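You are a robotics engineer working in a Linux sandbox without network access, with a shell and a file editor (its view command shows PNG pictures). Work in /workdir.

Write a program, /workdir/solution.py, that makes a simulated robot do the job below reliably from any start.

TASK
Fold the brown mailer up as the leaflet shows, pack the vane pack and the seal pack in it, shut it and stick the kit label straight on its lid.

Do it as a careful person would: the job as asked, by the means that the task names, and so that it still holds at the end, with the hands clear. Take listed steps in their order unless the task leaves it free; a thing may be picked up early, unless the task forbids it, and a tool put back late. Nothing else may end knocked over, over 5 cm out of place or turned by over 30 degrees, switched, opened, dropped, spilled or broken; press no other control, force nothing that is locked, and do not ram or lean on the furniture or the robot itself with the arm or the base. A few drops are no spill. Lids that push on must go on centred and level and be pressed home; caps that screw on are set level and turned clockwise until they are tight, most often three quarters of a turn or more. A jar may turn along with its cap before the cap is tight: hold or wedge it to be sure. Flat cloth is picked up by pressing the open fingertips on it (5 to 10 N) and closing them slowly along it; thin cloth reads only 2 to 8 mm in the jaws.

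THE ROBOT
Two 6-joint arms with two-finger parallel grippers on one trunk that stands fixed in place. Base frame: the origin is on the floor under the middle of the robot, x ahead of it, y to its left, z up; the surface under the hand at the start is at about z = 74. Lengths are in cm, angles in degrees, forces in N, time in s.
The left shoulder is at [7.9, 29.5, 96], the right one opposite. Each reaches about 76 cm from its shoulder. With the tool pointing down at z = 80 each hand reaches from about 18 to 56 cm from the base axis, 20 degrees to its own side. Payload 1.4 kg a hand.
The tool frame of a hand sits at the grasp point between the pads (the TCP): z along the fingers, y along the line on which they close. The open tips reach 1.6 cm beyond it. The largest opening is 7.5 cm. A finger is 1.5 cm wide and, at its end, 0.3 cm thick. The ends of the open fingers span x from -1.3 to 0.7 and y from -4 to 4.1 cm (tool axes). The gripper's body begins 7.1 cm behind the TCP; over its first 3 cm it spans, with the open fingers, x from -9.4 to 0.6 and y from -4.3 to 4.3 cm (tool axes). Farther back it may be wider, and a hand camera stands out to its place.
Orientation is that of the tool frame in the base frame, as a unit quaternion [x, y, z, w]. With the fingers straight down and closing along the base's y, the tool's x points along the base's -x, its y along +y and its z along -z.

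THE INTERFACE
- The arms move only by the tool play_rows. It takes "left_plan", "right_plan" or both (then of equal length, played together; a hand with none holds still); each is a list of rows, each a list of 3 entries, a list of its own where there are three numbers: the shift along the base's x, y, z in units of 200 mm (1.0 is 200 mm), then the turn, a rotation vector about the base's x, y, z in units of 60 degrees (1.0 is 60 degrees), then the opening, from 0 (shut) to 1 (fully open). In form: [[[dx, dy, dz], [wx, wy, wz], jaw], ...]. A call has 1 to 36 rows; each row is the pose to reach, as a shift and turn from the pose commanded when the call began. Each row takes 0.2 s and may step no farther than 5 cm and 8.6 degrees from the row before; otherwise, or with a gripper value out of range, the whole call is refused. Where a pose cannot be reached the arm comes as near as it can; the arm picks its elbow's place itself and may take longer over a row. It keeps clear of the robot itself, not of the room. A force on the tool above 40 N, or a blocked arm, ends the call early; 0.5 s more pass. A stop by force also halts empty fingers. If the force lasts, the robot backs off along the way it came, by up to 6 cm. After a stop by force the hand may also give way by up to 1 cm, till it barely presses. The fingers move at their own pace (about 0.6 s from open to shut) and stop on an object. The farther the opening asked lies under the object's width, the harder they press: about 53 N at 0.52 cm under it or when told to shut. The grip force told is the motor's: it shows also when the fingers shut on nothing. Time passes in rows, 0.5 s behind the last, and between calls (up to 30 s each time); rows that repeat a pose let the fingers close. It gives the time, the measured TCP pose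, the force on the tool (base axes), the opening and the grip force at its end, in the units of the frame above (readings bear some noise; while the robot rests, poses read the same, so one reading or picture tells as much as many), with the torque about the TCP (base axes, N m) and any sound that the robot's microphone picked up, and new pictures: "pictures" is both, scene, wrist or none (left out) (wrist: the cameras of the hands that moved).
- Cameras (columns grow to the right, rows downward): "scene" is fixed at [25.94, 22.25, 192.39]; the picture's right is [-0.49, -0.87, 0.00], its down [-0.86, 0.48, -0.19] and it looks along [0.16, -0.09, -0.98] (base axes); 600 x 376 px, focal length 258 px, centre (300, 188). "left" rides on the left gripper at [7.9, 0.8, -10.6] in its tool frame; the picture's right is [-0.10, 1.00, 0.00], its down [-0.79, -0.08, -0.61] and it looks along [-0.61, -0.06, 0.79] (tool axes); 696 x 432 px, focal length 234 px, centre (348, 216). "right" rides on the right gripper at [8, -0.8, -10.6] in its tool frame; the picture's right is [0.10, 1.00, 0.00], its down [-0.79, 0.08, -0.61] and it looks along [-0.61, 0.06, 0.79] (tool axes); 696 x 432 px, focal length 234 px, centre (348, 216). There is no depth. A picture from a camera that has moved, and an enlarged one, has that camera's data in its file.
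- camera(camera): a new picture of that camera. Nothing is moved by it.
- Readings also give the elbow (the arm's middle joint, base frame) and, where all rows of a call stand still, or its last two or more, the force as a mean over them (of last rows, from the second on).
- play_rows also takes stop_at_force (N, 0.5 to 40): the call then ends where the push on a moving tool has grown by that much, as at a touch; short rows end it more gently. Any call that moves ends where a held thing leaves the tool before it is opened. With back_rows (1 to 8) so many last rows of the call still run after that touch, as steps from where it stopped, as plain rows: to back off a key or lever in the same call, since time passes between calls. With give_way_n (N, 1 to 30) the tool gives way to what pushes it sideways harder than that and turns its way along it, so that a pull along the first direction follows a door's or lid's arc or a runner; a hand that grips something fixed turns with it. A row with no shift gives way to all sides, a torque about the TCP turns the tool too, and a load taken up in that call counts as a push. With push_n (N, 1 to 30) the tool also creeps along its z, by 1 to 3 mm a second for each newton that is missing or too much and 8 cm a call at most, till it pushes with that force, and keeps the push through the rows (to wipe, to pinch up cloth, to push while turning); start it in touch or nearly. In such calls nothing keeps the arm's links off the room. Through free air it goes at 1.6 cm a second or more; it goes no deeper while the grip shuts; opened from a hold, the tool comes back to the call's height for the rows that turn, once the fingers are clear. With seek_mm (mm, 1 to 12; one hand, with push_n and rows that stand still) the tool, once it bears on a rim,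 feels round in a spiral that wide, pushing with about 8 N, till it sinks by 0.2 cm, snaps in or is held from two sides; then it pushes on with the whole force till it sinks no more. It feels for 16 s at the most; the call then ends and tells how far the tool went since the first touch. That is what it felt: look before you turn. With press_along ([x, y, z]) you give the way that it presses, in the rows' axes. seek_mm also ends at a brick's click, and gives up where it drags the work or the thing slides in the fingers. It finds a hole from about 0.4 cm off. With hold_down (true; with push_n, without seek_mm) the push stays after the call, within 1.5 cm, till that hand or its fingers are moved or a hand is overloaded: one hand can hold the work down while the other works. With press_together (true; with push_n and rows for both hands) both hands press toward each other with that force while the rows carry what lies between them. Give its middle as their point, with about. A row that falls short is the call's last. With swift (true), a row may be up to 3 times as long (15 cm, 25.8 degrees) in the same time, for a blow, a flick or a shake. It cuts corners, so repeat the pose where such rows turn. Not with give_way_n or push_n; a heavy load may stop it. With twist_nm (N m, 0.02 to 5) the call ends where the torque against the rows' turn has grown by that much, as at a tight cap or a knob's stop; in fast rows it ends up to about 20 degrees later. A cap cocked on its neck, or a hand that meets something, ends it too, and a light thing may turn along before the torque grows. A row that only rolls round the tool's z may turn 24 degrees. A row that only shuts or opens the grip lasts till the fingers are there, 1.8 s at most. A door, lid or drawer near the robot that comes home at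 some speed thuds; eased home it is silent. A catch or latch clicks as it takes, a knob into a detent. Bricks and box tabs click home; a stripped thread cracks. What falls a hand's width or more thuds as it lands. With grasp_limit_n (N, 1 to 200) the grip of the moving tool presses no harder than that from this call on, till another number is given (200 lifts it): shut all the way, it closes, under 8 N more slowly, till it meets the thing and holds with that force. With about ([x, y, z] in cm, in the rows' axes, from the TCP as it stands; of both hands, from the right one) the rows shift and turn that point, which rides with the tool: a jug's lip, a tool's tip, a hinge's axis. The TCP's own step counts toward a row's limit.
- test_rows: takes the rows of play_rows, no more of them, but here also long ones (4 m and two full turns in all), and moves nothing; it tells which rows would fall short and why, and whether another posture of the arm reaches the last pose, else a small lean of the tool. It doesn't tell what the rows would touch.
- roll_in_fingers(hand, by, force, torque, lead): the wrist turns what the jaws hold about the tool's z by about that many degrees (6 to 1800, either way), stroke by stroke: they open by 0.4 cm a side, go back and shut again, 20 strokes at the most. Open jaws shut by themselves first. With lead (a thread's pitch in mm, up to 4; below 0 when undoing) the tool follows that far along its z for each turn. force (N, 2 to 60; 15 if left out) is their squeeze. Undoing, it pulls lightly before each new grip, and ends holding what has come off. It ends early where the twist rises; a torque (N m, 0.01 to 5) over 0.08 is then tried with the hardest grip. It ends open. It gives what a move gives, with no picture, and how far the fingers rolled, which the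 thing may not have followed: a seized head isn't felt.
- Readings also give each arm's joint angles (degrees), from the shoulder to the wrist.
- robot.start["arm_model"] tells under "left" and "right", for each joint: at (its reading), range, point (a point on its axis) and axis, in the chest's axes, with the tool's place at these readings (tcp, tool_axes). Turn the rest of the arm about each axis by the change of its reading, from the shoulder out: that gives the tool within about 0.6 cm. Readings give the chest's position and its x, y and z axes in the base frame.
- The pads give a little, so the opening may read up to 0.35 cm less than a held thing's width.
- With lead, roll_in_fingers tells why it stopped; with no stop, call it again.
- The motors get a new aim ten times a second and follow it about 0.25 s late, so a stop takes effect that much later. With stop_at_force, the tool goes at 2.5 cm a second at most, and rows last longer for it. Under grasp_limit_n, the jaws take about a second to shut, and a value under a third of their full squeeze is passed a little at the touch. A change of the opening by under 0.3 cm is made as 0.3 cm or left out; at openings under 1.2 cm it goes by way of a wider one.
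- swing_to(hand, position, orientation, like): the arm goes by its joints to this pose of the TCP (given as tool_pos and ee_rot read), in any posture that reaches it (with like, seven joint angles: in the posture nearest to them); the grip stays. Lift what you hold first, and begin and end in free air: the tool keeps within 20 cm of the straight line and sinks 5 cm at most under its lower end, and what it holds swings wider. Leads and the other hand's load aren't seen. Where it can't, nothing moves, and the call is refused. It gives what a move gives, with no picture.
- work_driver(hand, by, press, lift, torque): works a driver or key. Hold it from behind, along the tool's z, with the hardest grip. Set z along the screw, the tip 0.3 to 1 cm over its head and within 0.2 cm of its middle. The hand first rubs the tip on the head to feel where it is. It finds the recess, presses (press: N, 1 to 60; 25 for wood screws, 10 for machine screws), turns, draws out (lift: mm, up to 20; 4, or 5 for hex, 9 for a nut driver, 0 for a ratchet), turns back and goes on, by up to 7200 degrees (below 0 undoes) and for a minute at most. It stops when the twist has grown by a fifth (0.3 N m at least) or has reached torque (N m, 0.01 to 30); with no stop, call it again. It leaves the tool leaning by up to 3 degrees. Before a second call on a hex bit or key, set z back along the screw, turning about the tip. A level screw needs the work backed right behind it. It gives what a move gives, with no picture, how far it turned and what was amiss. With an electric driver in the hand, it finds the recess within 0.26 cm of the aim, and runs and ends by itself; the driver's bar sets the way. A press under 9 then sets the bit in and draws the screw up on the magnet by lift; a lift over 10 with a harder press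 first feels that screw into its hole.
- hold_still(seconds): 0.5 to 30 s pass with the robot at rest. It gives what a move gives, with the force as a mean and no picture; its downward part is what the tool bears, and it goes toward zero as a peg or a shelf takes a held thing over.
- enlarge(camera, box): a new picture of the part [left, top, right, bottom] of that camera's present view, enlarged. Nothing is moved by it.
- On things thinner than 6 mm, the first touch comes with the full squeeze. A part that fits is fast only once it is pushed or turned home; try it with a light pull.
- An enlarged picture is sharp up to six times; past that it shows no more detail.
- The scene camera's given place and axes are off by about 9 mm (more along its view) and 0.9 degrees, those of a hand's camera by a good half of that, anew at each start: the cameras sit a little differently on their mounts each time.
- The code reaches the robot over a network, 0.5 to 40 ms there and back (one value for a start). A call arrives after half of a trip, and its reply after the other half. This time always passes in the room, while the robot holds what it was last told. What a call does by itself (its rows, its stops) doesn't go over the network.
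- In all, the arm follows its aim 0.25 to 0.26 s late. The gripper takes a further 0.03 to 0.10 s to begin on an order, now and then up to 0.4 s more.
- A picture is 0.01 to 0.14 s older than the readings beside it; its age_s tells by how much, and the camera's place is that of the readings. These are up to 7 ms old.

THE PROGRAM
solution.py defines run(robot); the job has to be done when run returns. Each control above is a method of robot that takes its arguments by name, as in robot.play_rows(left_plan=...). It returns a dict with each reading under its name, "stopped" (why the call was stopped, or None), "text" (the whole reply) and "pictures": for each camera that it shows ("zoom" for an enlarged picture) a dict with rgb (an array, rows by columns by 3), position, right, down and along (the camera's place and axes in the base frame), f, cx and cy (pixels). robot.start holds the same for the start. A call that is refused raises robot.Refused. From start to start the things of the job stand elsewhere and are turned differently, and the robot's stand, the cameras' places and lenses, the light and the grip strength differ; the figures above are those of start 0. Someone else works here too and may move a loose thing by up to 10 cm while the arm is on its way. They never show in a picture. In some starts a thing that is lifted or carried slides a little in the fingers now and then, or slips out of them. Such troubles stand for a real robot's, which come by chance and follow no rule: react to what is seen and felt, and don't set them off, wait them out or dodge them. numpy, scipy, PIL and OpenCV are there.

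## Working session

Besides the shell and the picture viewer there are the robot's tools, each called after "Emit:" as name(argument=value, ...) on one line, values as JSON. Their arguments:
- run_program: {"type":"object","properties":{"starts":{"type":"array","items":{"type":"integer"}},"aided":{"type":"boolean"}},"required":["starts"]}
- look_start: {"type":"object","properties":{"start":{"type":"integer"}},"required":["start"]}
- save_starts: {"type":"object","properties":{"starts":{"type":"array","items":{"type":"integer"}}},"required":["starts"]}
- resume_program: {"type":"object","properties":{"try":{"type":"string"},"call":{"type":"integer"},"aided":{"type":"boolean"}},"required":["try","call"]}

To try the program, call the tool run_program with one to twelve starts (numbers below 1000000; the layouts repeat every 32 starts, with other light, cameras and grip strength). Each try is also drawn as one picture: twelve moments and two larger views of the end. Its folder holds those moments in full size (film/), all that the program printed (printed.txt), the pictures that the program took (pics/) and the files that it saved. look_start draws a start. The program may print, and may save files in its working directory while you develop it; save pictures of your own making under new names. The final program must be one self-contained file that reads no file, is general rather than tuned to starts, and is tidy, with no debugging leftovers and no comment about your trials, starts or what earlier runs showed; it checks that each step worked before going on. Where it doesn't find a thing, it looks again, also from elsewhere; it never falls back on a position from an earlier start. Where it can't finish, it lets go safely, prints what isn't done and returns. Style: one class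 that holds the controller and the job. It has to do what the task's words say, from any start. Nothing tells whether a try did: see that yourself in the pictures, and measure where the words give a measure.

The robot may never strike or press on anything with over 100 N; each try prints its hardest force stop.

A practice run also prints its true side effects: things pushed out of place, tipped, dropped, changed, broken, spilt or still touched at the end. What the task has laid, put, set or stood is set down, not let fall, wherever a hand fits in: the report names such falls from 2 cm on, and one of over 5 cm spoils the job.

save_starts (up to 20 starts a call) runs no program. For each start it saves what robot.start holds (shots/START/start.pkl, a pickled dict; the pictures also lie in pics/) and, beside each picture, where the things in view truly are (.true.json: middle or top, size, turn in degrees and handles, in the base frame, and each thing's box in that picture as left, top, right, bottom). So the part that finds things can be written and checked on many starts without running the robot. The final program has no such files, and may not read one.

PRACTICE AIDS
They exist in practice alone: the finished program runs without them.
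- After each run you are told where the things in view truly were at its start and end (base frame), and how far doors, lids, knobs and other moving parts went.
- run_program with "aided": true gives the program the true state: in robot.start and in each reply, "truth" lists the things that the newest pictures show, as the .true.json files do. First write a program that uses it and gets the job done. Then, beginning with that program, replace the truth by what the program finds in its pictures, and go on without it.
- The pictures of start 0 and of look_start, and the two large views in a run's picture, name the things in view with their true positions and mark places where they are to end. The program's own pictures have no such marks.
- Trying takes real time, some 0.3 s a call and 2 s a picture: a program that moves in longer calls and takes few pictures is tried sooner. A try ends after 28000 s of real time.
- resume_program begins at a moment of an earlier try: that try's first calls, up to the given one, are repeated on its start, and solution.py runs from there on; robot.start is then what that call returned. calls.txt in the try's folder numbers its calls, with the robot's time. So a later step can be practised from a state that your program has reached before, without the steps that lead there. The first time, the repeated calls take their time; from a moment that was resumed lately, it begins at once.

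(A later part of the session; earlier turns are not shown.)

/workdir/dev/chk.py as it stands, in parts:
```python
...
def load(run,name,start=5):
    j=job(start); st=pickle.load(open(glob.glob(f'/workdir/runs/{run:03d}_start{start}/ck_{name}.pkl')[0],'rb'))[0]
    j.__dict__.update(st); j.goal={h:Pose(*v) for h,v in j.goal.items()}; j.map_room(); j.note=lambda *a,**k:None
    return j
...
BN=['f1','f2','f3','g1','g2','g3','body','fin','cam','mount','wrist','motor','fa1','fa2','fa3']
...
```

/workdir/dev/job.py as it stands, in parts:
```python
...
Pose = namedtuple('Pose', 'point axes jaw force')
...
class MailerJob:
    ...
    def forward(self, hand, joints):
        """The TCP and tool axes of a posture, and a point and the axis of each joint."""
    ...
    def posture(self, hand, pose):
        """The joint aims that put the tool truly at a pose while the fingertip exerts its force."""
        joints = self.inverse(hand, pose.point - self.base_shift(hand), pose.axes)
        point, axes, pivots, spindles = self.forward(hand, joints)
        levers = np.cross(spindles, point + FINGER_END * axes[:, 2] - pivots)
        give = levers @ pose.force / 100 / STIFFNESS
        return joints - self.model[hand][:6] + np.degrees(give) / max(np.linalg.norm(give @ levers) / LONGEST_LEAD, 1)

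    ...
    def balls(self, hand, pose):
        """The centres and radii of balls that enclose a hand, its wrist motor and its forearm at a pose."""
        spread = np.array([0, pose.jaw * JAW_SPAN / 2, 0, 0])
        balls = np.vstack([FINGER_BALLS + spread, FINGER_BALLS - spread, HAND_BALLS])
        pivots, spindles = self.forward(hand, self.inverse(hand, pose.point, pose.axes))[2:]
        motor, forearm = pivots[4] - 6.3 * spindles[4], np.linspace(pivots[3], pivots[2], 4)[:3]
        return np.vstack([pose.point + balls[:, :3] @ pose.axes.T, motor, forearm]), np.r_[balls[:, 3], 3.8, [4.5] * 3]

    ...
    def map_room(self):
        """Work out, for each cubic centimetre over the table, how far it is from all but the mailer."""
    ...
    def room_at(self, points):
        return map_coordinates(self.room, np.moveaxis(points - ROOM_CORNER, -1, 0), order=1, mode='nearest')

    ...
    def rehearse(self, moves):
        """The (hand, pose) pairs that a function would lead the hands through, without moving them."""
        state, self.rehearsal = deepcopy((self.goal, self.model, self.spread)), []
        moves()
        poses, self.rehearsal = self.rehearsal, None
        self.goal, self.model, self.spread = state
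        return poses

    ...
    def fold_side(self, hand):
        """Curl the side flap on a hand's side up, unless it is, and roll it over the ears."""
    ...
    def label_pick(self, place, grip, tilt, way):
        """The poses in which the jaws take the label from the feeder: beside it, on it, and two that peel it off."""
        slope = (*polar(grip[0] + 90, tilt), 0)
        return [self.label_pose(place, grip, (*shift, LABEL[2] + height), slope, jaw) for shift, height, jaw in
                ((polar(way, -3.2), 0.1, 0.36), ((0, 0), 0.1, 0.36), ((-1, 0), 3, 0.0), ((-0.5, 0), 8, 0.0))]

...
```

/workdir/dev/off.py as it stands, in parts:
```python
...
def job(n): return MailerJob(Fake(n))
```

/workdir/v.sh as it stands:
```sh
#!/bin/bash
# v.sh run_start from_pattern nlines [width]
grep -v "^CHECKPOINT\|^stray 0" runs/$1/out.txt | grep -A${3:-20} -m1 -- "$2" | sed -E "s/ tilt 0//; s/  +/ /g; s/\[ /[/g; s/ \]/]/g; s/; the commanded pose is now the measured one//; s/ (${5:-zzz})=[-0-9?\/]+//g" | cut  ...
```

```bash
cd /workdir; grep -n "out of reach" runs/122*/out.txt | cut -c1-60; sed -n '618,623p' runs/122_start47/calls.txt | cut -c1-300; sed -n '732,737p' runs/122_start34/calls.txt | cut -c1-300; cat src/e_slide.py
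```

```text
runs/122_start34/out.txt:260:   >> right hand out of reach, 
runs/122_start34/out.txt:261:Trouble with sticking the label
runs/122_start34/out.txt:262:   >> right hand out of reach, 
runs/122_start47/out.txt:214:   >> right hand out of reach, 
runs/122_start47/out.txt:215:Trouble with locking the right 
runs/122_start47/out.txt:263:   >> right hand out of reach, 
runs/122_start47/out.txt:264:Trouble with locking the right 
618 1151.1 s camera
619 1153.5 s play_rows
620 1155.9 s play_rows
621 1157.8 s play_rows
622 1159.0 s play_rows
623 1160.3 s play_rows
732 1299.4 s camera
733 1300.5 s play_rows
734 1302.7 s play_rows
735 1304.6 s play_rows
736 1305.8 s play_rows
737 1307.1 s play_rows

    # ------------------------------------------------------------------ sliding the mailer

    def angle(self, name):
        return self.model[name][0]

    def card_points(self, but=()):
        """Points all over the mailer as it stands, but for some of its panels."""
        points, owners = np.vstack([self.surface[0], self.edges[0]]), np.r_[self.surface[1], self.edges[2]]
        wanted = ~np.isin(np.array(list(PANELS))[owners], but)
        return self.placed(self.panel_frames(), points[wanted], owners[wanted])

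    def card_room(self, boxes):
        """How far the mailer would be from other things at each of an array of places (x, y, yaw)."""
        local = self.in_box(self.placed(self.panel_frames(), self.edges[0][::3], self.edges[2][::3]))
        flat = (boxes[..., 0] + 1j * boxes[..., 1])[..., None] + \
            np.exp(1j * np.radians(boxes[..., 2:])) * (local[:, 0] + 1j * local[:, 1])
        heights = np.broadcast_to(local[:, 2] + TABLE, flat.shape)
        return self.room_at(np.stack([flat.real, flat.imag, heights], -1)).min(-1)

    def next_stop(self, goal):
        """The end of the next straight slide on the best way for the mailer to a goal."""
        pitch, middle = np.array([2, 2, 7.5]), np.array([8, 16, 0])
        cells = np.moveaxis(np.indices((17, 33, 48)), 0, -1)
        boxes = goal + (cells - middle) * pitch
        remote = np.maximum(np.abs(boxes[..., :2] - (39, 0)) - (5, 9), 0).sum(-1)
        toll = 1 + 6 * np.maximum(2.5 - self.card_room(boxes), 0) ** 2 + (remote / 5) ** 2
        to_go = np.full(toll.shape, np.inf)
        to_go[tuple(middle)] = toll[tuple(middle)]
        cross = np.abs(np.indices((3, 3, 3)) - 1).sum(0) <= 1
        for _ in range(90):
            to_go = np.minimum(to_go, toll + minimum_filter(to_go, footprint=cross, mode='wrap'))
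        moves = boxes - self.model['box']
        moves[..., 2] = wrap(moves[..., 2])
        near = np.abs(moves[..., 2]) <= 55
        start = (self.model['box'] - goal) / pitch + middle
        line = start + np.linspace(0.04, 0.96, 12)[:, None, None] * moves[near] / pitch
        effort = map_coordinates(toll, np.moveaxis(line, -1, 0), order=1, mode='grid-wrap').mean(0)
        costs = (to_go - toll / 2)[near] + (0.9 * effort - 0.5) * np.abs(moves[near] / pitch).sum(1)
        return self.model['box'] + moves[near][costs.argmin()]

    def press_poses(self, hand, box):
        """For spots on the flat card, the easiest way to press there while the box goes to a place.

        Each is (ease, the pose now, the pose at the end).
        """
        origin, axes = self.box_frame()
        height = CARD if self.angle('back') < 12 else LID_TOP
        spots = FLAT_SPOTS[:2 if height > CARD else -2 if self.angle('front') > 8 else None]
        options = []
        for (x, y), way in product(spots, (-1, 1)):
            tip, ways = origin + axes @ (x * way, y, height), []
            home = heading(self.mount[hand] - tip)
            for roll, aside, lean in PRESS_STANCES:
                first = self.pose(tip, tool_axes(roll * SIDE[hand], polar(home + aside * SIDE[hand], lean)))
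                shift = self.tip_of(self.carried(first, box)) - tip
                last = self.pose(tip + shift, first.axes, force=6 * shift / (np.linalg.norm(shift) + 0.1))
                ease = min(self.ease(hand, first), self.ease(hand, last), 2 - 0.01 * len(ways))
                ways.append((ease, first, last))
            options.append(max(ways, key=lambda way: way[0]))
        return options

    def press_pair(self, box):
        """The best two poses, left and right, in which to slide the mailer to a place, and their ease."""
        options = [[(ease, first, [self.balls(hand, pose) for pose in (first, last)])
                    for ease, first, last in self.press_poses(hand, box)] for hand in HANDS]
        pairs = []
        for left_ease, left, left_balls in options[0]:
            for right_ease, right, right_balls in options[1]:
                ease = min(left_ease, right_ease, *(self.gap(*balls) - 1 for balls in zip(left_balls, right_balls)))
                merit = (ease + 3 * min(ease - 0.8, 0) + 0.2 * min(np.linalg.norm(left.point - right.point), 29)
                         - 0.1 * np.linalg.norm((left.point + right.point) / 2 - self.box_frame()[0]))
                pairs.append((merit, dict(left=left, right=right), ease))
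        return max(pairs, key=lambda pair: pair[0])[1:]

    def slide(self, goal):
        """Press a fingertip of each hand on the mailer and slide it straight to a place, or part of the way."""
        for share in (1, 0.65, 0.35):
            box = self.model['box'] + share * (goal - self.model['box'])
            firsts, ease = self.press_pair(box)
            if ease > 0.5:
                break
        self.check(ease > -1, 'the mailer is out of reach')
        self.approach(**{hand: self.shifted(first, 2 * UP) for hand, first in firsts.items()})
        stops, paths = np.linspace(self.model['box'], box, 9), {}
        for hand, first in firsts.items():
            tips = np.array([self.tip_of(self.carried(first, stop)) for stop in stops])
            ways = np.gradient(tips, axis=0)
            ways /= np.maximum(np.linalg.norm(ways, axis=1, keepdims=True), 0.1)
            paths[hand] = [self.pose(tip, first.axes, force=5.5 * way - 6 * UP) for tip, way in zip(tips, ways)]
        self.move(step=0.5, **{hand: [first, first._replace(force=-6 * UP)] for hand, first in firsts.items()})
        self.move(step=1.2, dwell=1, **paths)
        for _ in range(3):
            lacks = {hand: (self.tip_of(path[-1]) - self.fingertip(hand)) * (1, 1, 0) for hand, path in paths.items()}
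            print('lacks', *[v[:2] for v in lacks.values()])  # debug
            if max(map(np.linalg.norm, lacks.values())) < 0.5:
                break
            self.move(step=0.6, dwell=1, **{hand: pose._replace(point=pose.point + lacks[hand].clip(-1, 1))
                                            for hand, pose in self.goal.items()})
        self.move(step=1.2, **{hand: [path[-1]._replace(force=-3 * UP), self.shifted(path[-1], 2 * UP)]
                               for hand, path in paths.items()})
        self.model['box'] = box

    def on_panel(self, name, point):
        """Where a point of the flat blank is now, and the axes of its panel."""
        axes, shift = (frames[list(PANELS).index(name)] for frames in self.panel_frames())
        return shift + axes @ point, axes

    def carrying_grips(self, name, stops):
        """The grips on the front wall or the flap, each with its hand and the least ease on the way to each stop."""
        card, here = KDTree(self.in_box(self.card_points(but=[name]))), self.model['box']

        def ease(hand, grip, box, back):
            pose = self.carried(self.shifted(grip, -back * grip.axes[:, 2]), box)
            centres, radii = self.balls(hand, pose)
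            room = card.query((centres - (*box[:2], TABLE)) @ turn(z=box[2]))[0] - radii
            return min(self.ease(hand, pose), room.min())

        spots, y = ((-3, 0, 3), -9.8) if name == 'front' else ((0,), 27.2)
        grips = []
        for hand, x, roll, lean in product(HANDS, spots, (0, 180), (0, -25, 25)):
            tip, axes = self.on_panel(name, (x, y, CARD / 2))
            grip = self.pose(tip, axes @ turn(z=lean) @ turn(x=90 * np.sign(y)) @ turn(z=roll), 0.7)
            eases = [min(ease(hand, grip, box, back) for back in (0, 4.5)) for box in (here, *stops)]
            grips.append((hand, grip, np.minimum.accumulate(eases)[1:]))
        return grips

    def carry(self, goal):
        """Pinch the upright front wall, or else the flap, and take the mailer toward a place."""
        start, stops = self.model['box'], []
        while len(stops) < 12 and np.linalg.norm(wrap(goal - self.model['box'])) > 1:
            stop = self.next_stop(goal)
            stops += list(np.linspace(self.model['box'], stop, 4)[1:])
            self.model['box'] = stop
        self.model['box'] = start
        name = 'front' if self.angle('front') > 70 else 'flap'
        grips = self.carrying_grips(name, stops)
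        for least in (1.5, 0.7, 0, -1):
            hand, grip, eases = max(grips, key=lambda grip: (10 + np.minimum(grip[2], 5))[grip[2] > least].sum())
            stops_reached = stops[:(eases > least).sum()]
            if len(stops_reached) >= min(3, len(stops)):
                break
        print('carry', name, hand, eases)  # debug
        self.check(stops_reached, 'the mailer is out of reach')
        self.approach(**{hand: self.shifted(grip, -4.5 * grip.axes[:, 2]), OTHER[hand]: self.home(OTHER[hand])})
        self.move(**{hand: grip})
        self.pinch(hand, name)
        path = [self.carried(self.goal[hand], stop) for stop in (start, *stops_reached)]
        self.move(step=1.5, dwell=2, **{hand: [self.shifted(pose, 0.7 * UP) for pose in path] + path[-1:]})
        self.model['box'] = stops_reached[-1]
        self.move(dwell=2, **{hand: self.goal[hand]._replace(jaw=0.7)})
        self.withdraw(hand, 4.5)

    def rehearse(self, moves):
        """The (hand, pose) pairs that a function would lead the hands through, without moving them."""
        state, self.rehearsal = deepcopy((self.goal, self.model, self.spread)), []
        moves()
        poses, self.rehearsal = self.rehearsal, None
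        self.goal, self.model, self.spread = state
        return poses

    def arrange(self, moves, usual):
        """Slide the mailer to a place near the usual one where it has room and some moves can be made."""
        usual = np.array(usual, float)
        ease_at = self.rater(moves, usual)
        goal = self.model['box']
        best = ease_at(goal) if abs(wrap(goal[2] - usual[2])) < 22 else -9
        print('here', goal, round(best, 1))  # debug
        if best > 1:
            return
        shifts = np.stack(np.meshgrid(range(-8, 9, 2), range(-10, 29, 2), range(-18, 19, 6)), -1).reshape(-1, 3)
        for place in usual + shifts[np.linalg.norm(shifts * (1, 0.8, 0.4), axis=1).argsort()]:
            ease = ease_at(place, best + 0.3)
            if ease > best + 0.3:
                goal, best = place, ease
            if best > 2:
                break
        print('place', goal, round(best, 1))  # debug
        for count in range(13):
            miss = np.linalg.norm(np.r_[goal[:2] - self.model['box'][:2], 0.35 * wrap(goal[2] - self.model['box'][2])])
            if miss < 1 + 0.8 * count and ease_at(self.model['box']) > min(1, best - 0.5) - 0.1 * count:
                return
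            if self.angle('back') < 12 or self.angle('lid') > 80:
                self.slide(self.next_stop(goal))
            else:
                self.carry(goal)
            self.look()
        raise RuntimeError('the mailer does not follow the fingers')

    def creased(self, name, angle, spread=8.0):
        """Note the angle at which a panel has been left, and how far it may be off."""
        self.model[name][0], self.spread[name] = angle, spread

    def rater(self, moves, usual):
        """A function that tells with what ease some moves can be made at a place; it gives up below `least`."""
        here, self.model['box'] = self.model['box'], usual
        poses = [(hand, self.carried(pose, (0, 0, 0))) for hand, pose in self.rehearse(moves)]
        self.model['box'] = here

        def ease_at(box, least=-9):
            ease, spin = self.card_room(box) - 0.5, turn(z=box[2])
            for index, (hand, pose) in enumerate(poses):
                if ease <= least:
                    poses.insert(0, poses.pop(max(index - 1, 0)))
                    break
                placed = Pose(spin @ pose.point + (*box[:2], 0), spin @ pose.axes, pose.jaw, spin @ pose.force)
                ease = min(ease, self.ease(hand, placed))
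            return ease
        return ease_at
```

View /workdir/runs/122_start34/film.png

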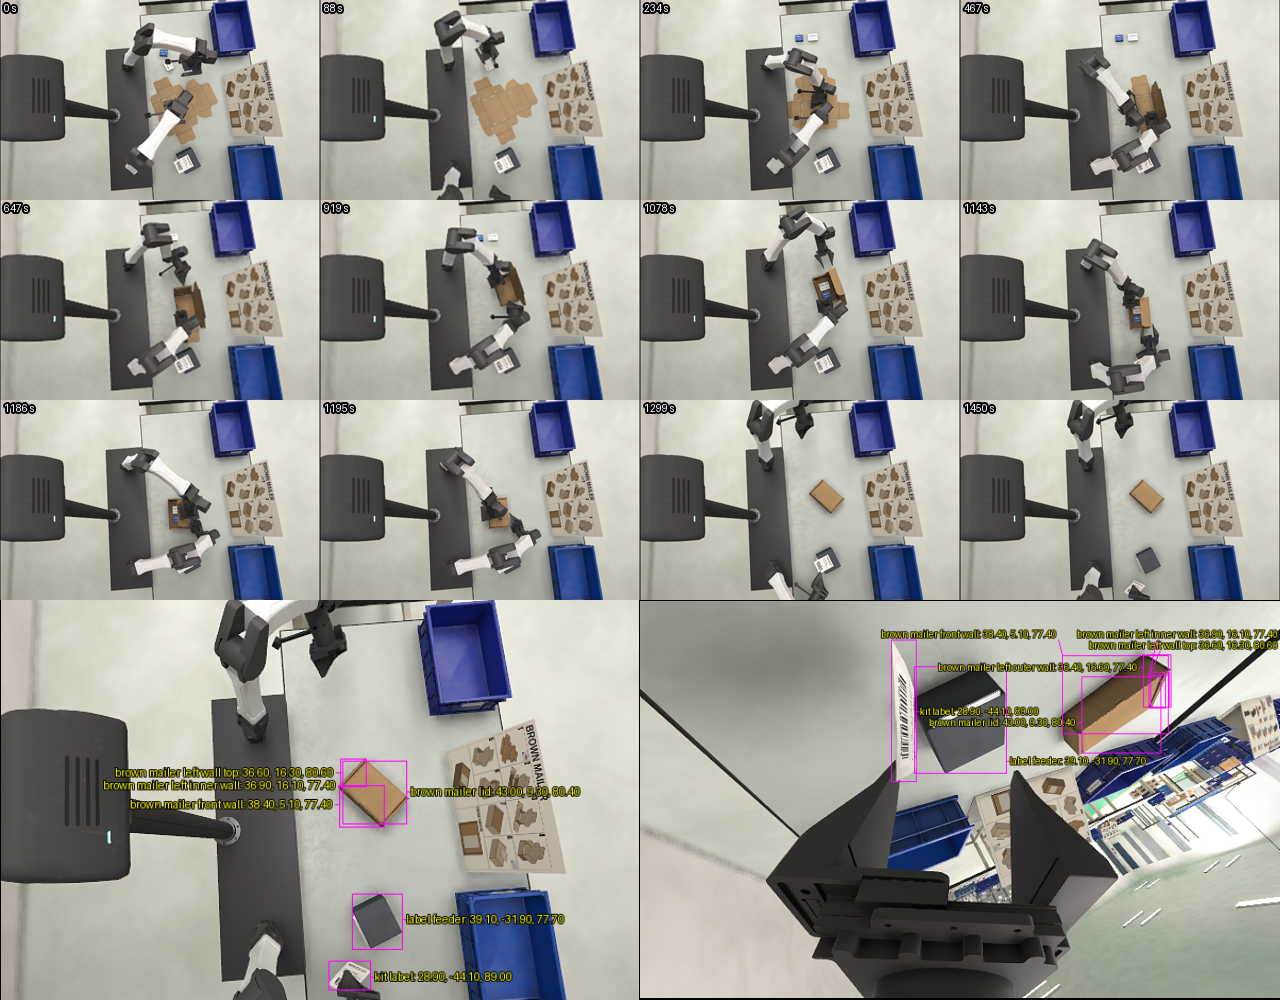

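```bash
cd /workdir; cat dev/chk.py; cat src/d_things.py; grep -n "def map_room" -A32 src/*.py | cut -d- -f3- | head -60; sed -n 205,216p runs/122_start47/out.txt | cut -c1-120
```

```text
import sys,pickle,glob; sys.path.insert(0,'/workdir/dev')
from off import *
from job import *
np.set_printoptions(precision=2,suppress=True,linewidth=200)
import __main__
class Refused(Exception): pass
__main__.Refused=Refused
def load(run,name,start=5):
    j=job(start); st=pickle.load(open(glob.glob(f'/workdir/runs/{run:03d}_start{start}/ck_{name}.pkl')[0],'rb'))[0]
    j.__dict__.update(st); j.goal={h:Pose(*v) for h,v in j.goal.items()}; j.map_room(); j.note=lambda *a,**k:None
    return j
def setup(j,box=None,**ang):
    if box is not None: j.model['box']=np.array(box,float)
    for k,v in ang.items():
        for n in PANELS:
            if n==k.replace('_',' ') or n.endswith(' '+k.replace('_',' ')): j.model[n]=np.array([float(v)])
def dense(j,names):
    pts=[];fr=j.panel_frames()
    for i,(n,p) in enumerate(PANELS.items()):
        if n in names:
            o=np.array(p.outline,np.float32); g=np.stack(np.meshgrid(np.arange(-24,24,.5),np.arange(-14,31,.5)),-1).reshape(-1,2)
            g=[(x,y,.15) for x,y in g if cv2.pointPolygonTest(o,(float(x),float(y)),False)>=0]
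            pts.append(np.array(g)@fr[0][i].T+fr[1][i])
    return np.concatenate(pts)
def check(j,f,obst=(),verbose=True):
    seq=j.rehearse(f); cur={}; out=[]
    P=dense(j,obst) if obst else None
    for h,p in seq:
        cur[h]=Pose(*j.forward(h,j.posture(h,p)+j.model[h][:6])[:2],p.jaw,p.force); g=j.gap(*[j.balls(k,cur[k]) for k in HANDS]) if len(cur)==2 else 99
        c,r=j.balls(h,p); o=j.gap((c,r),(P,np.zeros(len(P)))) if obst else 99
        out.append((j.margin(h,p),g,(j.room_at(c)-r).min(),o,(c[6:,2]-r[6:]).min()-TABLE))
        if verbose: print(h[0],j.in_box(j.tip_of(p)),'margin gap room card table',np.array(out[-1]),j.posture(h,p).round())
    return np.min(out,0)
BN=['f1','f2','f3','g1','g2','g3','body','fin','cam','mount','wrist','motor','fa1','fa2','fa3']
def worst(j,f,obst=()):
    seq=j.rehearse(f); cur={}; W={}
    P=dense(j,obst) if obst else None
    def put(k,v,h,p,b=''):
        if k not in W or v<W[k][0]: W[k]=(v,f"{h[0]}{j.in_box(j.tip_of(p)).round().astype(int)}{b}")
    for h,p in seq:
        cur[h]=Pose(*j.forward(h,j.posture(h,p)+j.model[h][:6])[:2],p.jaw,p.force)
        if len(cur)==2:
            A,B=[j.balls(k,cur[k]) for k in HANDS]; G=np.linalg.norm(A[0][:,None]-B[0],axis=2)-A[1][:,None]-B[1]; i,k=np.unravel_index(G.argmin(),G.shape); put('gap',G.min(),h,p,BN[i]+'/'+BN[k])
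        c,r=j.balls(h,p); put('margin',j.margin(h,p),h,p); v=j.room_at(c)-r; put('room',v.min(),h,p,BN[v.argmin()])
        if obst: v=KDTree(P).query(c)[0]-r; put('card_'+h[0],v.min(),h,p,BN[v.argmin()])
        v=c[6:,2]-r[6:]-TABLE; put('table',v.min(),h,p,BN[6+v.argmin()])
    return ' | '.join(f'{k} {v:.1f} {s}' for k,(v,s) in W.items())
def hand_pts(jaw=0):
    P=[]
    for d in np.arange(0,8.8,.7):
        for x in np.arange(0.7,-0.76-0.95*d,-.7):
            for s in(-1,1): P.append((x,s*(jaw*3.75+.3+.21*d),1.6-d))
    for d in (8.7,10.2,11.7):
        for x in np.linspace(-9.4,.6,11):
            for y in np.linspace(-4.6,4.6,9): P.append((x,y,1.6-d))
    for d in (13,15,17):
        for x in np.linspace(-8,-.8,6):
            for y in (-3.5,0,3.5): P.append((x,y,1.6-d))
    return np.array(P)
HP=hand_pts()
def clear(j,h,p,tree):
    c,r=j.balls(h,p); Q=p.point+(HP if p.jaw==0 else hand_pts(p.jaw))@p.axes.T
    return min(tree.query(Q)[0].min(),(tree.query(c[8:])[0]-r[8:]).min()), min(Q[Q.shape[0]//3:,2].min()-TABLE,(c[8:,2]-r[8:]).min()-TABLE)
import json,os
from PIL import Image
def pics_of(run,start):
    d=f'/workdir/runs/{run:03d}_start{start}'
    C=[l.split() for l in open(d+'/calls.txt')]; P=sorted(glob.glob(d+'/pics/*.png'),key=lambda p:int(os.path.basename(p).split('_')[0]))
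    P=[p for p in P if not os.path.basename(p).startswith('000')]; cam=[c for c in C if c[-1] in('camera','enlarge')]
    return {int(c[0]):p for c,p in zip(cam,P)}
def getpic(j,p,camera='scene'):
    d=json.load(open(p[:-4]+'.json')); return j.prepared(camera,dict(d,rgb=np.array(Image.open(p).convert('RGB'))))

    # ------------------------------------------------------------------ the other things

    def find_rectangle(self, picture, around, span, size, shade):
        """The (x, y, yaw) of the rectangle whose four edges show best in a `shade` of the picture, and how well.

        `size` is its length, width and height over the table; `span` is the side of the square searched.
        """
        middle, yaws = np.array(around[:2], float), np.arange(0, 180, 5)
        for scale, side in ((2.5, span + size[0]), (10, 1.3 * size[0] + 2)):
            corner = middle - side / 2
            view = shade(self.top_view(picture, corner, (side, side), scale, size[2]))
            view = cv2.morphologyEx(view, cv2.MORPH_CLOSE, np.ones((2 * int(0.25 * scale) + 3,) * 2, np.uint8))
            view = cv2.GaussianBlur(view, (0, 0), max(0.8, 0.12 * scale))
            slopes = np.stack(np.gradient(view), -1) * scale
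            slopes /= np.hypot(np.linalg.norm(slopes, axis=2, keepdims=True), 0.25)
            half = int(0.7 * size[0] * scale)
            results = []
            for yaw in yaws:
                edges = []
                for quarter in range(4):
                    normal, along = polar(yaw + 90 * quarter), polar(yaw + 90 * quarter + 90)
                    ends = [half + scale * (normal * size[quarter % 2] / 2 + along * end * size[1 - quarter % 2])
                            for end in (-0.42, 0.42)]
                    line = np.zeros((2 * half + 1,) * 2, np.uint8)
                    cv2.line(line, *(np.round(end[::-1] * 16).astype(int) for end in ends), 255, 1, cv2.LINE_AA, 4)
                    inward = -slopes @ normal - 0.5 * np.abs(slopes @ along)
                    edges.append(cv2.filter2D(inward, -1, line / line.sum()))
                scores = (np.min(edges, 0) + np.mean(edges, 0)) / 2
                best = np.unravel_index(scores.argmax(), scores.shape)
                results.append((scores.max(), *(corner + np.array(best) / scale), yaw))
            score, x, y, yaw = max(results)
            middle, yaws = np.array([x, y]), yaw + np.arange(-5, 5.1, 0.5)
        return np.array([x, y, yaw]), score

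    @staticmethod
    def whiteness(view):
        return np.log(view[..., 0] + 20)

    @staticmethod
    def blueness(view):
        return np.clip((view[..., 2] - view[..., 0]) / 150, 0.1, None)

    def light_beyond(self, picture, place):
        """How light it is beyond the end of the label that lies ahead: the feeder there is darker than the table."""
        patch = np.array([(x, y, LABEL[2]) for x in (6.5, 7.5, 8.5) for y in range(-4, 5)])
        points = (*place[:2], TABLE) + patch @ turn(z=place[2]).T
        return np.percentile(self.sample(picture['light'], self.project(picture, points)[0]), 75)

    def spot(self, name, picture, around, span):
        """Note where a pack or the label lies, if it shows in the picture; return whether it does."""
        shade = self.blueness if name == 'vane pack' else self.whiteness
        place, score = self.find_rectangle(picture, around, span, PACKS.get(name, LABEL), shade)
        if score < 0.5:
            return False
        if name == 'label':
            ahead, behind = (self.light_beyond(picture, place + (0, 0, flip)) for flip in (0, 180))
            print('ends', ahead, behind)  # debug
            if min(ahead, behind) > 0.75 * max(ahead, behind):
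                return False
            place[2] = wrap(place[2] + 180 * (behind < ahead))
        self.things[name] = place
        self.map_room()
        return True

    def find(self, name):
        """Find a pack or the label: from above, and if need be with a hand's camera from several places."""
        hand = 'right' if name == 'label' else 'left'
        side = SIDE[hand]
        middle = np.array([44, 28 * side, TABLE])
        if self.spot(name, self.picture('scene', middle, 76), middle, 66):
            return
        for x, y, roll in ((27, 22, 20), (29, 46, -20), (40, 28, 0), (30, 34, 60)):
            self.travel(**{hand: self.pose((x, y * side, TABLE + 22), tool_axes(roll * side, (-10, 0)), 1.0)})
            if any(self.spot(name, picture, middle, 66)
                   for picture in (self.picture('scene', middle, 76), self.picture(hand))):
                return
        raise RuntimeError(f'the {name} is not to be seen')

    def find_backdrop(self):
        """Mark what stands along the back of the table: all that lies behind the first edge seen there."""
        picture = self.picture('scene')
        masked = dict(picture, colour=self.silhouette(picture).astype(np.float32))
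        view, known = (self.top_view(source, ROOM_CORNER, ROOM_SIZE, 1) for source in (picture, masked))
        edges = np.linalg.norm(np.gradient(view, axis=0), axis=2) > 0.07 * np.median(view)
        cells = np.moveaxis(np.indices(ROOM_SIZE[:2]), 0, -1) + ROOM_CORNER[:2]
        edges &= (distance_transform_edt(known < 0.5) > 2.5) & (cells[..., 0] > 56)
        for name, place in self.things.items():
            middle = place[:2] + polar(place[2], 3.3 * (name == 'label'))
            edges &= np.linalg.norm(cells - middle, axis=2) > (7 if name in PACKS else 13)
        edges = cv2.morphologyEx(edges.astype(np.uint8), cv2.MORPH_OPEN, np.ones((1, 3), np.uint8))
        self.backdrop = (np.cumsum(edges, 0) > 0) & (np.abs(cells[..., 1]) < 45)
        self.map_room()

    def map_room(self):
        """Work out, for each cubic centimetre over the table, how far it is from all but the mailer."""
        cells = np.moveaxis(np.indices(ROOM_SIZE), 0, -1) + (*ROOM_CORNER[:2], 0)
        x, y, z = np.moveaxis(cells, -1, 0)
        trunk = (np.abs(y) <= 42) & (((x <= 7) & (z <= 25)) | ((x <= 17) & (z >= 6) & (z <= 17)))
        taken = self.backdrop[..., None] | trunk
        for name, place in self.things.items():
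            local = (cells - (*place[:2], 0)) @ turn(z=place[2])
            blocks = [(0, PACKS[name])] if name in PACKS else [(0, LABEL), (3.3, FEEDER)]
            for ahead, size in blocks:
                taken |= (np.abs(local - (ahead, 0, 0)) <= np.array(size) * (0.5, 0.5, 1) + 0.3).all(-1)
        self.room = distance_transform_edt(~taken) - distance_transform_edt(taken)

    def room_at(self, points):
        return map_coordinates(self.room, np.moveaxis(points - ROOM_CORNER, -1, 0), order=1, mode='nearest')

    def survey(self):
        """Find all things on the table."""
        self.park()
        self.check(any(self.calibrate() for _ in range(4)), 'the blank does not lie still')
        for name in (*PACKS, 'label'):
            self.find(name)
        self.find_backdrop()

    def forget(self, name):
        """Take a thing off the map of the room, and return where it lay."""
        place = self.things.pop(name)
        self.map_room()
        return place
src/d_things.py:95:    def map_room(self):
        """Work out, for each cubic centimetre over the table, how far it is from all but the mailer."""
        cells = np.moveaxis(np.indices(ROOM_SIZE), 0, -1) + (*ROOM_CORNER[:2], 0)
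        x, y, z = np.moveaxis(cells, -1, 0)
        trunk = (np.abs(y) <= 42) & (((x <= 7) & (z <= 25)) | ((x <= 17) & (z >= 6) & (z <= 17)))
        taken = self.backdrop[..., None] | trunk
        for name, place in self.things.items():
            local = (cells - (*place[:2], 0)) @ turn(z=place[2])
            blocks = [(0, PACKS[name])] if name in PACKS else [(0, LABEL), (3.3, FEEDER)]
            for ahead, size in blocks:
                taken |= (np.abs(local - (ahead, 0, 0)) <= np.array(size) * (0.5, 0.5, 1) + 0.3).all(-1)
        self.room = distance_transform_edt(~taken) - distance_transform_edt(taken)

    def room_at(self, points):
        return map_coordinates(self.room, np.moveaxis(points - ROOM_CORNER, -1, 0), order=1, mode='nearest')

    def survey(self):
        """Find all things on the table."""
        self.park()
        self.check(any(self.calibrate() for _ in range(4)), 'the blank does not lie still')
        for name in (*PACKS, 'label'):
            self.find(name)
        self.find_backdrop()

    def forget(self, name):
        """Take a thing off the map of the room, and return where it lay."""
        place = self.things.pop(name)
        self.map_room()
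        return place
1133 #606 raised back=90 flap=15? lw=1? rfe=91 rbe=90 ro=90 rt=62 box [36.9, 12.0] -95.0 tilt 0 r [9.99 0.26 5.37] want 
1135 #608 open back=90 flap=15? lw=1? rfe=91 rbe=87 ro=43 rt=62 box [36.9, 12.0] -95.0 tilt 0 r [16.02  0.26  6.76] want
   >> stopped in row 33 (right hand): the held thing left the tool; the commanded pose is now the measured one
1144 #611 rolled back=90 flap=15? lw=1? rfe=91 rbe=90 ro=90 rt=94 ri=67 box [36.9, 12.0] -95.0 tilt 0 r [8.34 0.05 2.08]
   >> stopped in row 4 (right hand): the held thing left the tool; the commanded pose is now the measured one
1147 #614 1.2 back=90 flap=15? lw=1? rfe=90 rbe=90 ro=90 rt=70 ri=109 box [37.0, 12.0] -95.0 tilt 0 r [9.18 0.22 2.02] w
   >> heard: click, click
1149 #616 0.95 back=90 flap=15? lw=1? rfe=90 rbe=90 ro=90 rt=81 ri=99 box [37.0, 12.0] -95.0 tilt 0 r [9.33 0.21 2.42] w
1151 #618 dragged back=90 flap=15? lw=1? rfe=90 rbe=90 ro=90 rt=86 ri=95 box [37.0, 12.0] -95.0 tilt 0 r [ 9.33 -0.42  0
   >> right hand out of reach, approached as far as the arm can: row 7 (row 7: the arm would meet the robot's body; shor
Trouble with locking the right side: a move has been out of reach.
scan right outer 30.0 90 148.0
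```

```bash
cd /workdir; cat dev/off.py | head -30; cat > /tmp/t.py <<'E'
import sys; sys.path.insert(0,'/workdir/dev')
from chk import *
def ld(run,start,name):
    j=job(start%32); st=pickle.load(open(f'/workdir/runs/{run:03d}_start{start}/ck_{name}.pkl','rb'))[0]
    j.__dict__.update(st); j.goal={h:Pose(*v) for h,v in j.goal.items()}; j.map_room(); j.note=lambda *a,**k:None
    return j
def rep(j,h,p):
    q=j.posture(h,p); P=Pose(*j.forward(h,q)[:2],p.jaw,p.force); c,r=j.balls(h,P); piv=j.forward(h,q)[2]
    fore=np.linspace(piv[3],piv[2],12); up=np.linspace(piv[1],piv[2],12)
    print(h[0],q.round(),'tcp',P.point.round(1),'cam',c[8].round(1),'wrist',piv[4].round(1),'motor',c[11].round(1),'room',(j.room_at(c)-r).min().round(1),BN[(j.room_at(c)-r).argmin()],'cam-fore',np.linalg.norm(fore-c[8],axis=1).min().round(1),'cam-up',np.linalg.norm(up-c[8],axis=1).min().round(1))
    return c,r
j=ld(122,47,'look23'); seq=j.rehearse(lambda:j.fold_side('right'))
L=[p for h,p in seq if h=='left']
for h,p in [s for s in seq if s[0]=='right'][-14:-1]:
    b=rep(j,h,p)
j=ld(122,34,'look25'); pl=((30,90),15,90)
for p in j.label_pick(j.things['label'],*pl): rep(j,'right',p)
E
python /tmp/t.py
```

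```text
import sys,pickle,json,glob
sys.path.insert(0,'/workdir/dev')
from job import *
from PIL import Image
np.set_printoptions(precision=2,suppress=True,linewidth=200)
class Fake:
    Refused=KeyError
    def __init__(s,n):
        s.start=pickle.load(open(f'/workdir/shots/{n}/start.pkl','rb'))
    def camera(s,camera): return s.start
def job(n): return MailerJob(Fake(n))
r [ 54.  44. 101.  25.  21.  59.] tcp [32.7  2.3 74.4] cam [21.3  4.  80.9] wrist [30.2  2.9 91.4] motor [33.8  7.9 92.6] room 1.8 cam cam-fore 19.6 cam-up 36.1
r [ 54.  44. 101.  25.  21.  59.] tcp [32.7  2.3 74.4] cam [21.3  4.  80.9] wrist [30.2  2.9 91.4] motor [33.8  7.9 92.6] room 1.8 cam cam-fore 19.6 cam-up 36.1
r [54. 41. 98. 24. 22. 60.] tcp [34.8  4.8 77.6] cam [22.8  6.1 83.3] wrist [30.8  4.2 94.3] motor [34.4  9.  96.2] room 3.3 cam cam-fore 19.7 cam-up 37.1
r [54. 41. 98. 24. 22. 60.] tcp [34.8  4.8 77.6] cam [22.8  6.1 83.3] wrist [30.8  4.2 94.3] motor [34.4  9.  96.2] room 3.3 cam cam-fore 19.7 cam-up 37.1
r [54. 42. 96. 26. 23. 60.] tcp [34.6  4.7 77.3] cam [22.7  6.1 83.1] wrist [30.8  4.5 94.1] motor [34.4  9.4 95.8] room 3.2 cam cam-fore 19.7 cam-up 36.9
r [54. 33. 93. 38. 23. 59.] tcp [34.5  3.9 84.5] cam [22.7  5.4 90.2] wrist [ 30.8   3.7 101.3] motor [ 34.3   8.6 103. ] room 3.2 cam cam-fore 19.7 cam-up 34.4
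r [ 41.  25. 140. -41.  -8.  66.] tcp [34.7  3.5 83.5] cam [22.3  0.3 87.2] wrist [29.6 -9.3 93.8] motor [32.2 -7.  99. ] room 2.8 cam cam-fore 17.6 cam-up 33.4
r [ 42.  30. 140. -46.  -8.  66.] tcp [34.7  3.8 81.2] cam [22.3  0.7 84.9] wrist [29.6 -9.  91.5] motor [32.2 -6.7 96.8] room 2.8 cam cam-fore 17.6 cam-up 34.2
r [ 42.  32. 141. -41.  -7.  65.] tcp [32.8  1.7 77.6] cam [20.8 -0.9 82.8] wrist [28.7 -9.8 89.8] motor [31.9 -7.  94.4] room 1.3 cam cam-fore 17.7 cam-up 33.3
r [ 42.  34. 142. -36.  -6.  64.] tcp [30.6 -0.7 74.4] cam [19.1 -2.7 80.9] wrist [ 27.7 -10.7  88.1] motor [31.4 -7.4 92.1] room -0.4 cam cam-fore 17.8 cam-up 32.2
r [ 42.  34. 142. -36.  -6.  64.] tcp [30.6 -0.7 74.4] cam [19.1 -2.7 80.9] wrist [ 27.7 -10.7  88.1] motor [31.4 -7.4 92.1] room -0.4 cam cam-fore 17.8 cam-up 32.2
r [ 42.  34. 142. -36.  -6.  64.] tcp [30.6 -0.7 74.4] cam [19.1 -2.7 80.9] wrist [ 27.7 -10.7  88.1] motor [31.4 -7.4 92.1] room -0.4 cam cam-fore 17.8 cam-up 32.2
r [ 42.  30. 140. -46.  -8.  66.] tcp [34.7  3.8 81.2] cam [22.3  0.7 84.9] wrist [29.6 -9.  91.5] motor [32.2 -6.7 96.8] room 2.8 cam cam-fore 17.6 cam-up 34.2
r [-52.  54. 101.  66. -71. -43.] tcp [ 33.9 -41.7  82. ] cam [ 21.2 -44.7  84.7] wrist [ 27.2 -57.   86.2] motor [ 30.1 -60.8  82. ] room 1.6 g1 cam-fore 18.9 cam-up 20.5
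r [-50.  49. 111.  57. -72. -39.] tcp [ 32.7 -38.8  82. ] cam [ 20.1 -41.7  84.7] wrist [ 26.  -54.1  86.1] motor [ 29.2 -57.9  82.3] room -0.9 g1 cam-fore 19.2 cam-up 19.3
r [-52.  45. 112.  65. -71. -43.] tcp [ 31.8 -39.2  85. ] cam [ 19.1 -42.1  87.6] wrist [ 25.1 -54.5  89.1] motor [ 28.  -58.2  84.9] room -0.3 cam cam-fore 19.0 cam-up 17.3
r [-51.  36. 111.  72. -71. -41.] tcp [ 32.3 -39.   90.1] cam [ 19.6 -41.9  92.7] wrist [ 25.5 -54.2  94.2] motor [ 28.6 -58.   90.2] room 0.6 cam cam-fore 18.0 cam-up 15.0
```

```bash
cd /workdir; for d in runs/114* runs/117* runs/122*; do echo -n "$d: "; awk '/^=====/{s=$2" "$4" "$5} /leant|rammed|bumped|struck|knock/{gsub(/   >> the /,""); gsub(/ leant on something, up to/,""); printf "%s[%s] ", s, $0}' $d/out.txt | cut -c1-600; echo; done; ./v.sh 122_start42 "raising the front" 26 230 "flap|lw|lfe|lbe|rw|rfe|rbe|lid"; grep -v "^stops\|^$" runs/122_start42/printed.txt | head
```

```text
runs/114_start10: raising front wall[right forearm 7 N] 

runs/114_start11: raising back wall[right forearm 4 N] raising back wall[right forearm 4 N] raising back wall[right forearm 5 N] raising back wall[right forearm 4 N] raising back wall[right forearm 4 N] raising back wall[right forearm 5 N] 

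runs/114_start6: raising back wall[right forearm 6 N] 

runs/114_start7: 
runs/117_start14: raising back wall[right forearm 4 N] raising back wall[right forearm 4 N] raising back wall[right forearm 4 N] raising back wall[right forearm 4 N] 

runs/117_start15: 
runs/117_start42: raising front wall[right forearm 13 N] raising front wall[right forearm 13 N] raising front wall[right forearm 6 N] 

runs/117_start5: raising back wall[right forearm 4 N] 

runs/122_start34: raising back wall[right forearm 4 N] raising back wall[right forearm 4 N] raising back wall[right forearm 4 N] raising back wall[right forearm 6 N] 

runs/122_start35: 
runs/122_start42: raising front wall[right forearm 17 N] raising front wall[right forearm 18 N] 

runs/122_start47: raising back wall[right forearm 4 N] raising back wall[right forearm 5 N] raising back wall[right forearm 5 N] raising back wall[right forearm 4 N] raising back wall[right forearm 4 N] raising back wall[right forearm 4 N] raising back wall[right forearm 4 N] raising back wall[right forearm 4 N] raising back wall[right forearm 4 N] raising back wall[right forearm 6 N] 

===== raising the front wall clock 393
here [37.24 0.62 1.03] -9
place [43. 0. -90.] 3.3
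carry flap left [1.43 1.43 1.43 1.43 1.43 1.43]
404 #245 pinch flap front=28 back=93 box [37.0, 1.0] 1.0 l [-0.09 4.69 20.82] want [-0. 4.72 21.1] F [0.58 -1.21 -0.1] w 0.22
LOOK 10 #254 box [42.7 -0.6 -90.] err [0.2 -0.5 0.] front=29/28 back=92/92
 >> the right forearm leant on something, up to 17 N
 >> the right forearm leant on something, up to 18 N
437 #260 front 140 front=75 back=91 box [44.8, 0.8] -100.0 l [0.48 -4.73 0.47] want [3.8 -2.66 3.31] F [-6.51 -13.3 17.4] w 0.0 r [4.87 2.1 0.48] want [4.5 1.7 0.6] F [-0.2 0.9 15.7] w 0.0
 >> stopped in row 3 (left hand): the force on the tool passed its limit at 40 N (the readings are from after the stop)
Trouble with raising the front wall: a move has been stopped.
LOOK 11 #280 box [48.9 -0.3 -101.2] err [0.2 -0.5 -0.2] front=39/39 back=87/85
here [48.86 -0.31 -101.18] 2.4
502 #286 front 140 front=142 back=85 box [48.7, 0.2] -101.0 l [3.33 -3.66 2.73] want [3.8 -2.66 3.31] F [-2.54 -10.9 13.7] w 0.0 r [4.57 1.29 0.53] want [4.5 1.7 0.6] F [0.89 2.21 14.9] w 0.0
537 #297 done front=93 back=85 box [48.8, 0.2] -101.0 l [3.51 -9.27 9.91] want [3.6 -9.3 9.95] F [-2.93 -4.25 -0.6] w 0.0 r [4.61 1.35 0.46] want [4.5 1.7 0.6] F [1.27 -1.79 16.5] w 0.0
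scan right front ear -14.0 -30 0.4
LOOK 12 #304 box [49. -0.3 -101.1] err [0.2 -0.5 -0.1] front=88/93 back=86/85
===== turning in the left ears clock 552
here [48.96 -0.27 -101.1] -7.6
place [45. 0. -78.] 2.2
carry front left [3.78 3.78 3.78 3.78 3.78 3.78]
567 #310 pinch front front=89 back=85 box [48.8, 0.2] -101.0 l [-3.13 -6.19 3.63] want [-3. -6.27 3.8] F [-0.55 0.2 -0.7] w 0.22
scan left front ear -14.0 -40 8.7
LOOK 13 #319 box [45.2 0.1 -78.3] err [0.2 -0.5 -0.3] front=87/88 back=85/85
596 #326 pinch front front=90 back=83 box [45.3, 0.3] -78.0 r [4.96 -5.98 4.46] want [5. -6.15 4.4] F [0.84 0.13 0.5] w 0.26
617 #337 ear front=90 back=83 box [45.8, 0.0] -79.0 l [-12.38 -2.88 1.24] want [-12.31 -2.81 1.4] F [0.92 0.01 -1.9] w 0.0
640 #348 ear front=89 back=79 box [45.8, 0.0] -79.0 l [-12.38 2.91 1.29] want [-12.31 2.81 1.4] F [-0.4 -3.39 0.9] w 0.0
```

```bash
cd /workdir; cat src/c_vision.py | sed -n '/def locate/,$p'; cat src/f_packs.py
```

```text
    def locate(self, picture):
        """Fit the box's place to a scene picture, also if it is far from where it should be."""
        agreement, options = self.judge([picture]), []
        for bonus in (8, 0):
            if not bonus:
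                self.search_box(picture, self.model['box'][2] + np.arange(-48, 49, 4))
            self.fit([picture], {'box': (2, 2, 5)}, (2.5, 1.2, 0.6))
            options.append((agreement() + bonus, *self.model['box']))
        self.model['box'] = np.array(max(options)[1:])

    def look(self):
        """Park the hands, and find from above and from both sides where the mailer is and how it is folded."""
        if self.rehearsal is not None:
            return
        self.park()
        middle = self.box_frame()[0]
        pictures = [self.picture('scene', middle, 66)]
        pictures += [dict(self.picture(hand), tilt=hand + ' parked') for hand in HANDS]
        if self.adrift:
            self.sent = {hand: self.forward(hand, self.read_posture(hand) + self.slack[hand])[:2] for hand in HANDS}
            self.adrift = False
        free = {'box': (2, 2, 5), 'left parked': 0.4, 'right parked': 0.4}
        for rounds_left in range(5, -1, -1):
            self.locate(pictures[0])
            self.fit(pictures, self.spread | free, (1.5, 1.0, 0.5, 0.3))
            if not rounds_left or not self.search_panels(self.judge(pictures)):
                break
        self.last_look = middle, (self.votes(pictures[0]['colour']) > 0) | self.silhouette(pictures[0])
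        self.pictures = pictures  # debug

    def has_moved(self):
        """Whether brown shows where there was none at the last look; each look is compared only once."""
        if self.rehearsal is not None or not self.last_look:
            return False
        (middle, brown), self.last_look = self.last_look, None
        picture = self.picture('scene', middle, 66)
        scale = self.pixels_per_cm(picture)
        stray = (self.votes(picture['colour']) > 0) & (distance_transform_edt(brown == 0) > 0.6 * scale)
        stray = cv2.morphologyEx(stray.astype(np.uint8), cv2.MORPH_OPEN, np.ones((3, 3), np.uint8))
        print('stray', round(stray.sum() / scale ** 2, 1))  # debug
        return stray.sum() > 8 * scale ** 2

    def approach(self, **ends):
        """Travel to poses at the mailer, and make sure that it is still where it was."""
        self.travel(**ends)
        self.check(not self.has_moved(), 'the mailer has been moved')

    # ------------------------------------------------------------------ the packs

    def pack_pose(self, place, lean, height=0.0):
        """The left hand's pose, open across the width of a pack that lies at (x, y, yaw)."""
        return self.pose((*place[:2], TABLE + height + 0.5), turn(z=place[2]) @ tool_axes(0, lean), 1.0)

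    def pull_nearer(self, name, place):
        """Draw a pack toward the left arm with a fingertip on its top."""
        tip = np.array([*place[:2], TABLE + PACKS[name][2]])
        home = heading(self.mount['left'] - tip)
        axes, pull = tool_axes(home + 180, polar(home, 38)), np.r_[polar(home, 8), 0]
        self.travel(left=self.pose(tip + 2 * UP, axes))
        self.move(step=0.7, left=[self.pose(tip + shift, axes, force=-6 * UP) for shift in (0, pull)]
                  + [self.pose(tip + pull + 3 * UP, axes)])

    def pick_pack(self, name, leans):
        """Grip a pack with one of the leans, the easiest; return that lean."""
        for _ in range(6):
            if name not in self.things:
                self.park('left')
                self.find(name)
            place = self.forget(name)
            grips = [(place + (0, 0, flip), lean) for lean in leans for flip in (0, 180)]
            eases = [min(self.margin('left', self.pack_pose(*grip, height)) for height in (0, 7)) for grip in grips]
            place, lean = grips[np.argmax(np.minimum(eases, 12))]
            if max(eases) < 2:
                self.pull_nearer(name, place)
                continue
            self.travel(left=self.pack_pose(place, lean, 7))
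            self.trim('left')
            if not self.spot(name, self.picture('left'), place, 24):
                continue
            miss = self.things[name] - place
            miss[2] = wrap(miss[2], 180)
            if np.linalg.norm(miss * (1, 1, 0.2)) > 3:
                continue
            self.forget(name)
            grip = self.pack_pose(place + miss, lean)
            self.move(step=1.5, left=[self.shifted(grip, 3 * UP), grip])
            self.move(dwell=4, left=grip._replace(jaw=0.0))
            self.note('gripped', 'left', cam=None)
            if self.holds(name):
                self.put_back = partial(self.set_pack_down, name, grip, 4)
                return lean
            self.move(dwell=2, left=grip)
            self.move(left=self.shifted(grip, 7 * UP))
        raise RuntimeError(f'the {name} cannot be gripped')

    def holds(self, name):
        return abs(self.opening('left') - PACKS[name][1]) < 0.6

    def set_pack_down(self, name, pose, over):
        """Carry the gripped pack to some height over a pose, set it straight down and let go."""
        pose = pose._replace(jaw=0.0)
        for stage in (partial(self.move, 2, left=self.shifted(self.goal['left'], 4 * UP)),
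                      partial(self.travel, 4.0, left=self.shifted(pose, over * UP)),
                      partial(self.move, 1.5, left=self.shifted(pose, 2 * UP)),
                      partial(self.move, 0.6, left=self.shifted(pose, -0.1 * UP))):
            self.check(self.holds(name), f'the {name} has slipped out of the jaws')
            stage()
        loose = pose._replace(jaw=(PACKS[name][1] + 1.2) / JAW_SPAN)
        self.move(dwell=3, left=loose)
        self.put_back = None
        self.move(step=2, left=self.shifted(loose, (over + 2) * UP))

    def put_aside(self, name):
        """Put a pack out of the way, so that the blank has room to be turned."""
        lean = self.pick_pack(name, [(along, across) for across in (0, -8, 8) for along in (0, -15, 15, -30, 30)])
        places = [np.array([x, 54.0, 0]) for x in range(28, 46, 2)]
        place = max(places, key=lambda place: min(self.room_at(np.array([[*place[:2], TABLE]]))[0], 7.5))
        self.set_pack_down(name, self.pack_pose(place, lean), 5)
        self.spot(name, self.picture('left'), place, 24)

    def is_aside(self, name):
        return name in self.things and self.things[name][1] > 50

    def packed_at(self, name):
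        """Where (box x) a pack lies in the mailer, or None; seen from above, all else in there is brown."""
        origin, axes = self.box_frame()
        picture = self.picture('scene', origin, 30)
        cells = np.stack(np.meshgrid(np.arange(-8.6, 8.7, 0.2), np.arange(-5.5, 5.6, 0.2), 2.0), -1).reshape(-1, 3)
        pixels = self.project(picture, origin + cells @ axes.T)[0]
        light = self.sample(picture['light'], pixels)
        tint = self.sample(picture['brown'], pixels) / (light + 10)
        found = tint < -0.3 if name == 'vane pack' else (np.abs(tint) < 0.12) & (light > np.median(light))
        print('packed', name, found.sum() * 0.04, cells[found].mean(0) if found.any() else None)  # debug
        return float(np.median(cells[found, 0])) if found.sum() * 0.2 ** 2 > 10 else None

    def is_packed(self, name):
        return self.packed_at(name) is not None

    def pack(self, name):
        """Lay a pack on the bottom of the mailer, beside the other one; the hand leans away from the lid."""
        def pose():
            origin, axes = self.box_frame()
            return self.pack_pose((*(origin + axes @ (x, -0.3, 0))[:2], self.model['box'][2] + 90), lean, height)

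        other, lean = self.packed_at(next(other for other in PACKS if other != name)), (-27, 0)
        x = 3.6 if other is None else -3 * np.sign(other)
        height = CARD + (1.8 if other is not None and abs(other) < 2.2 else 0)
        self.arrange(lambda: self.move(left=[self.shifted(pose(), 11 * UP), pose()]), FRONT_PLACE)
        self.pick_pack(name, [lean])
        self.check(not self.has_moved(), 'the mailer has been moved')
        self.set_pack_down(name, pose(), 9)
```

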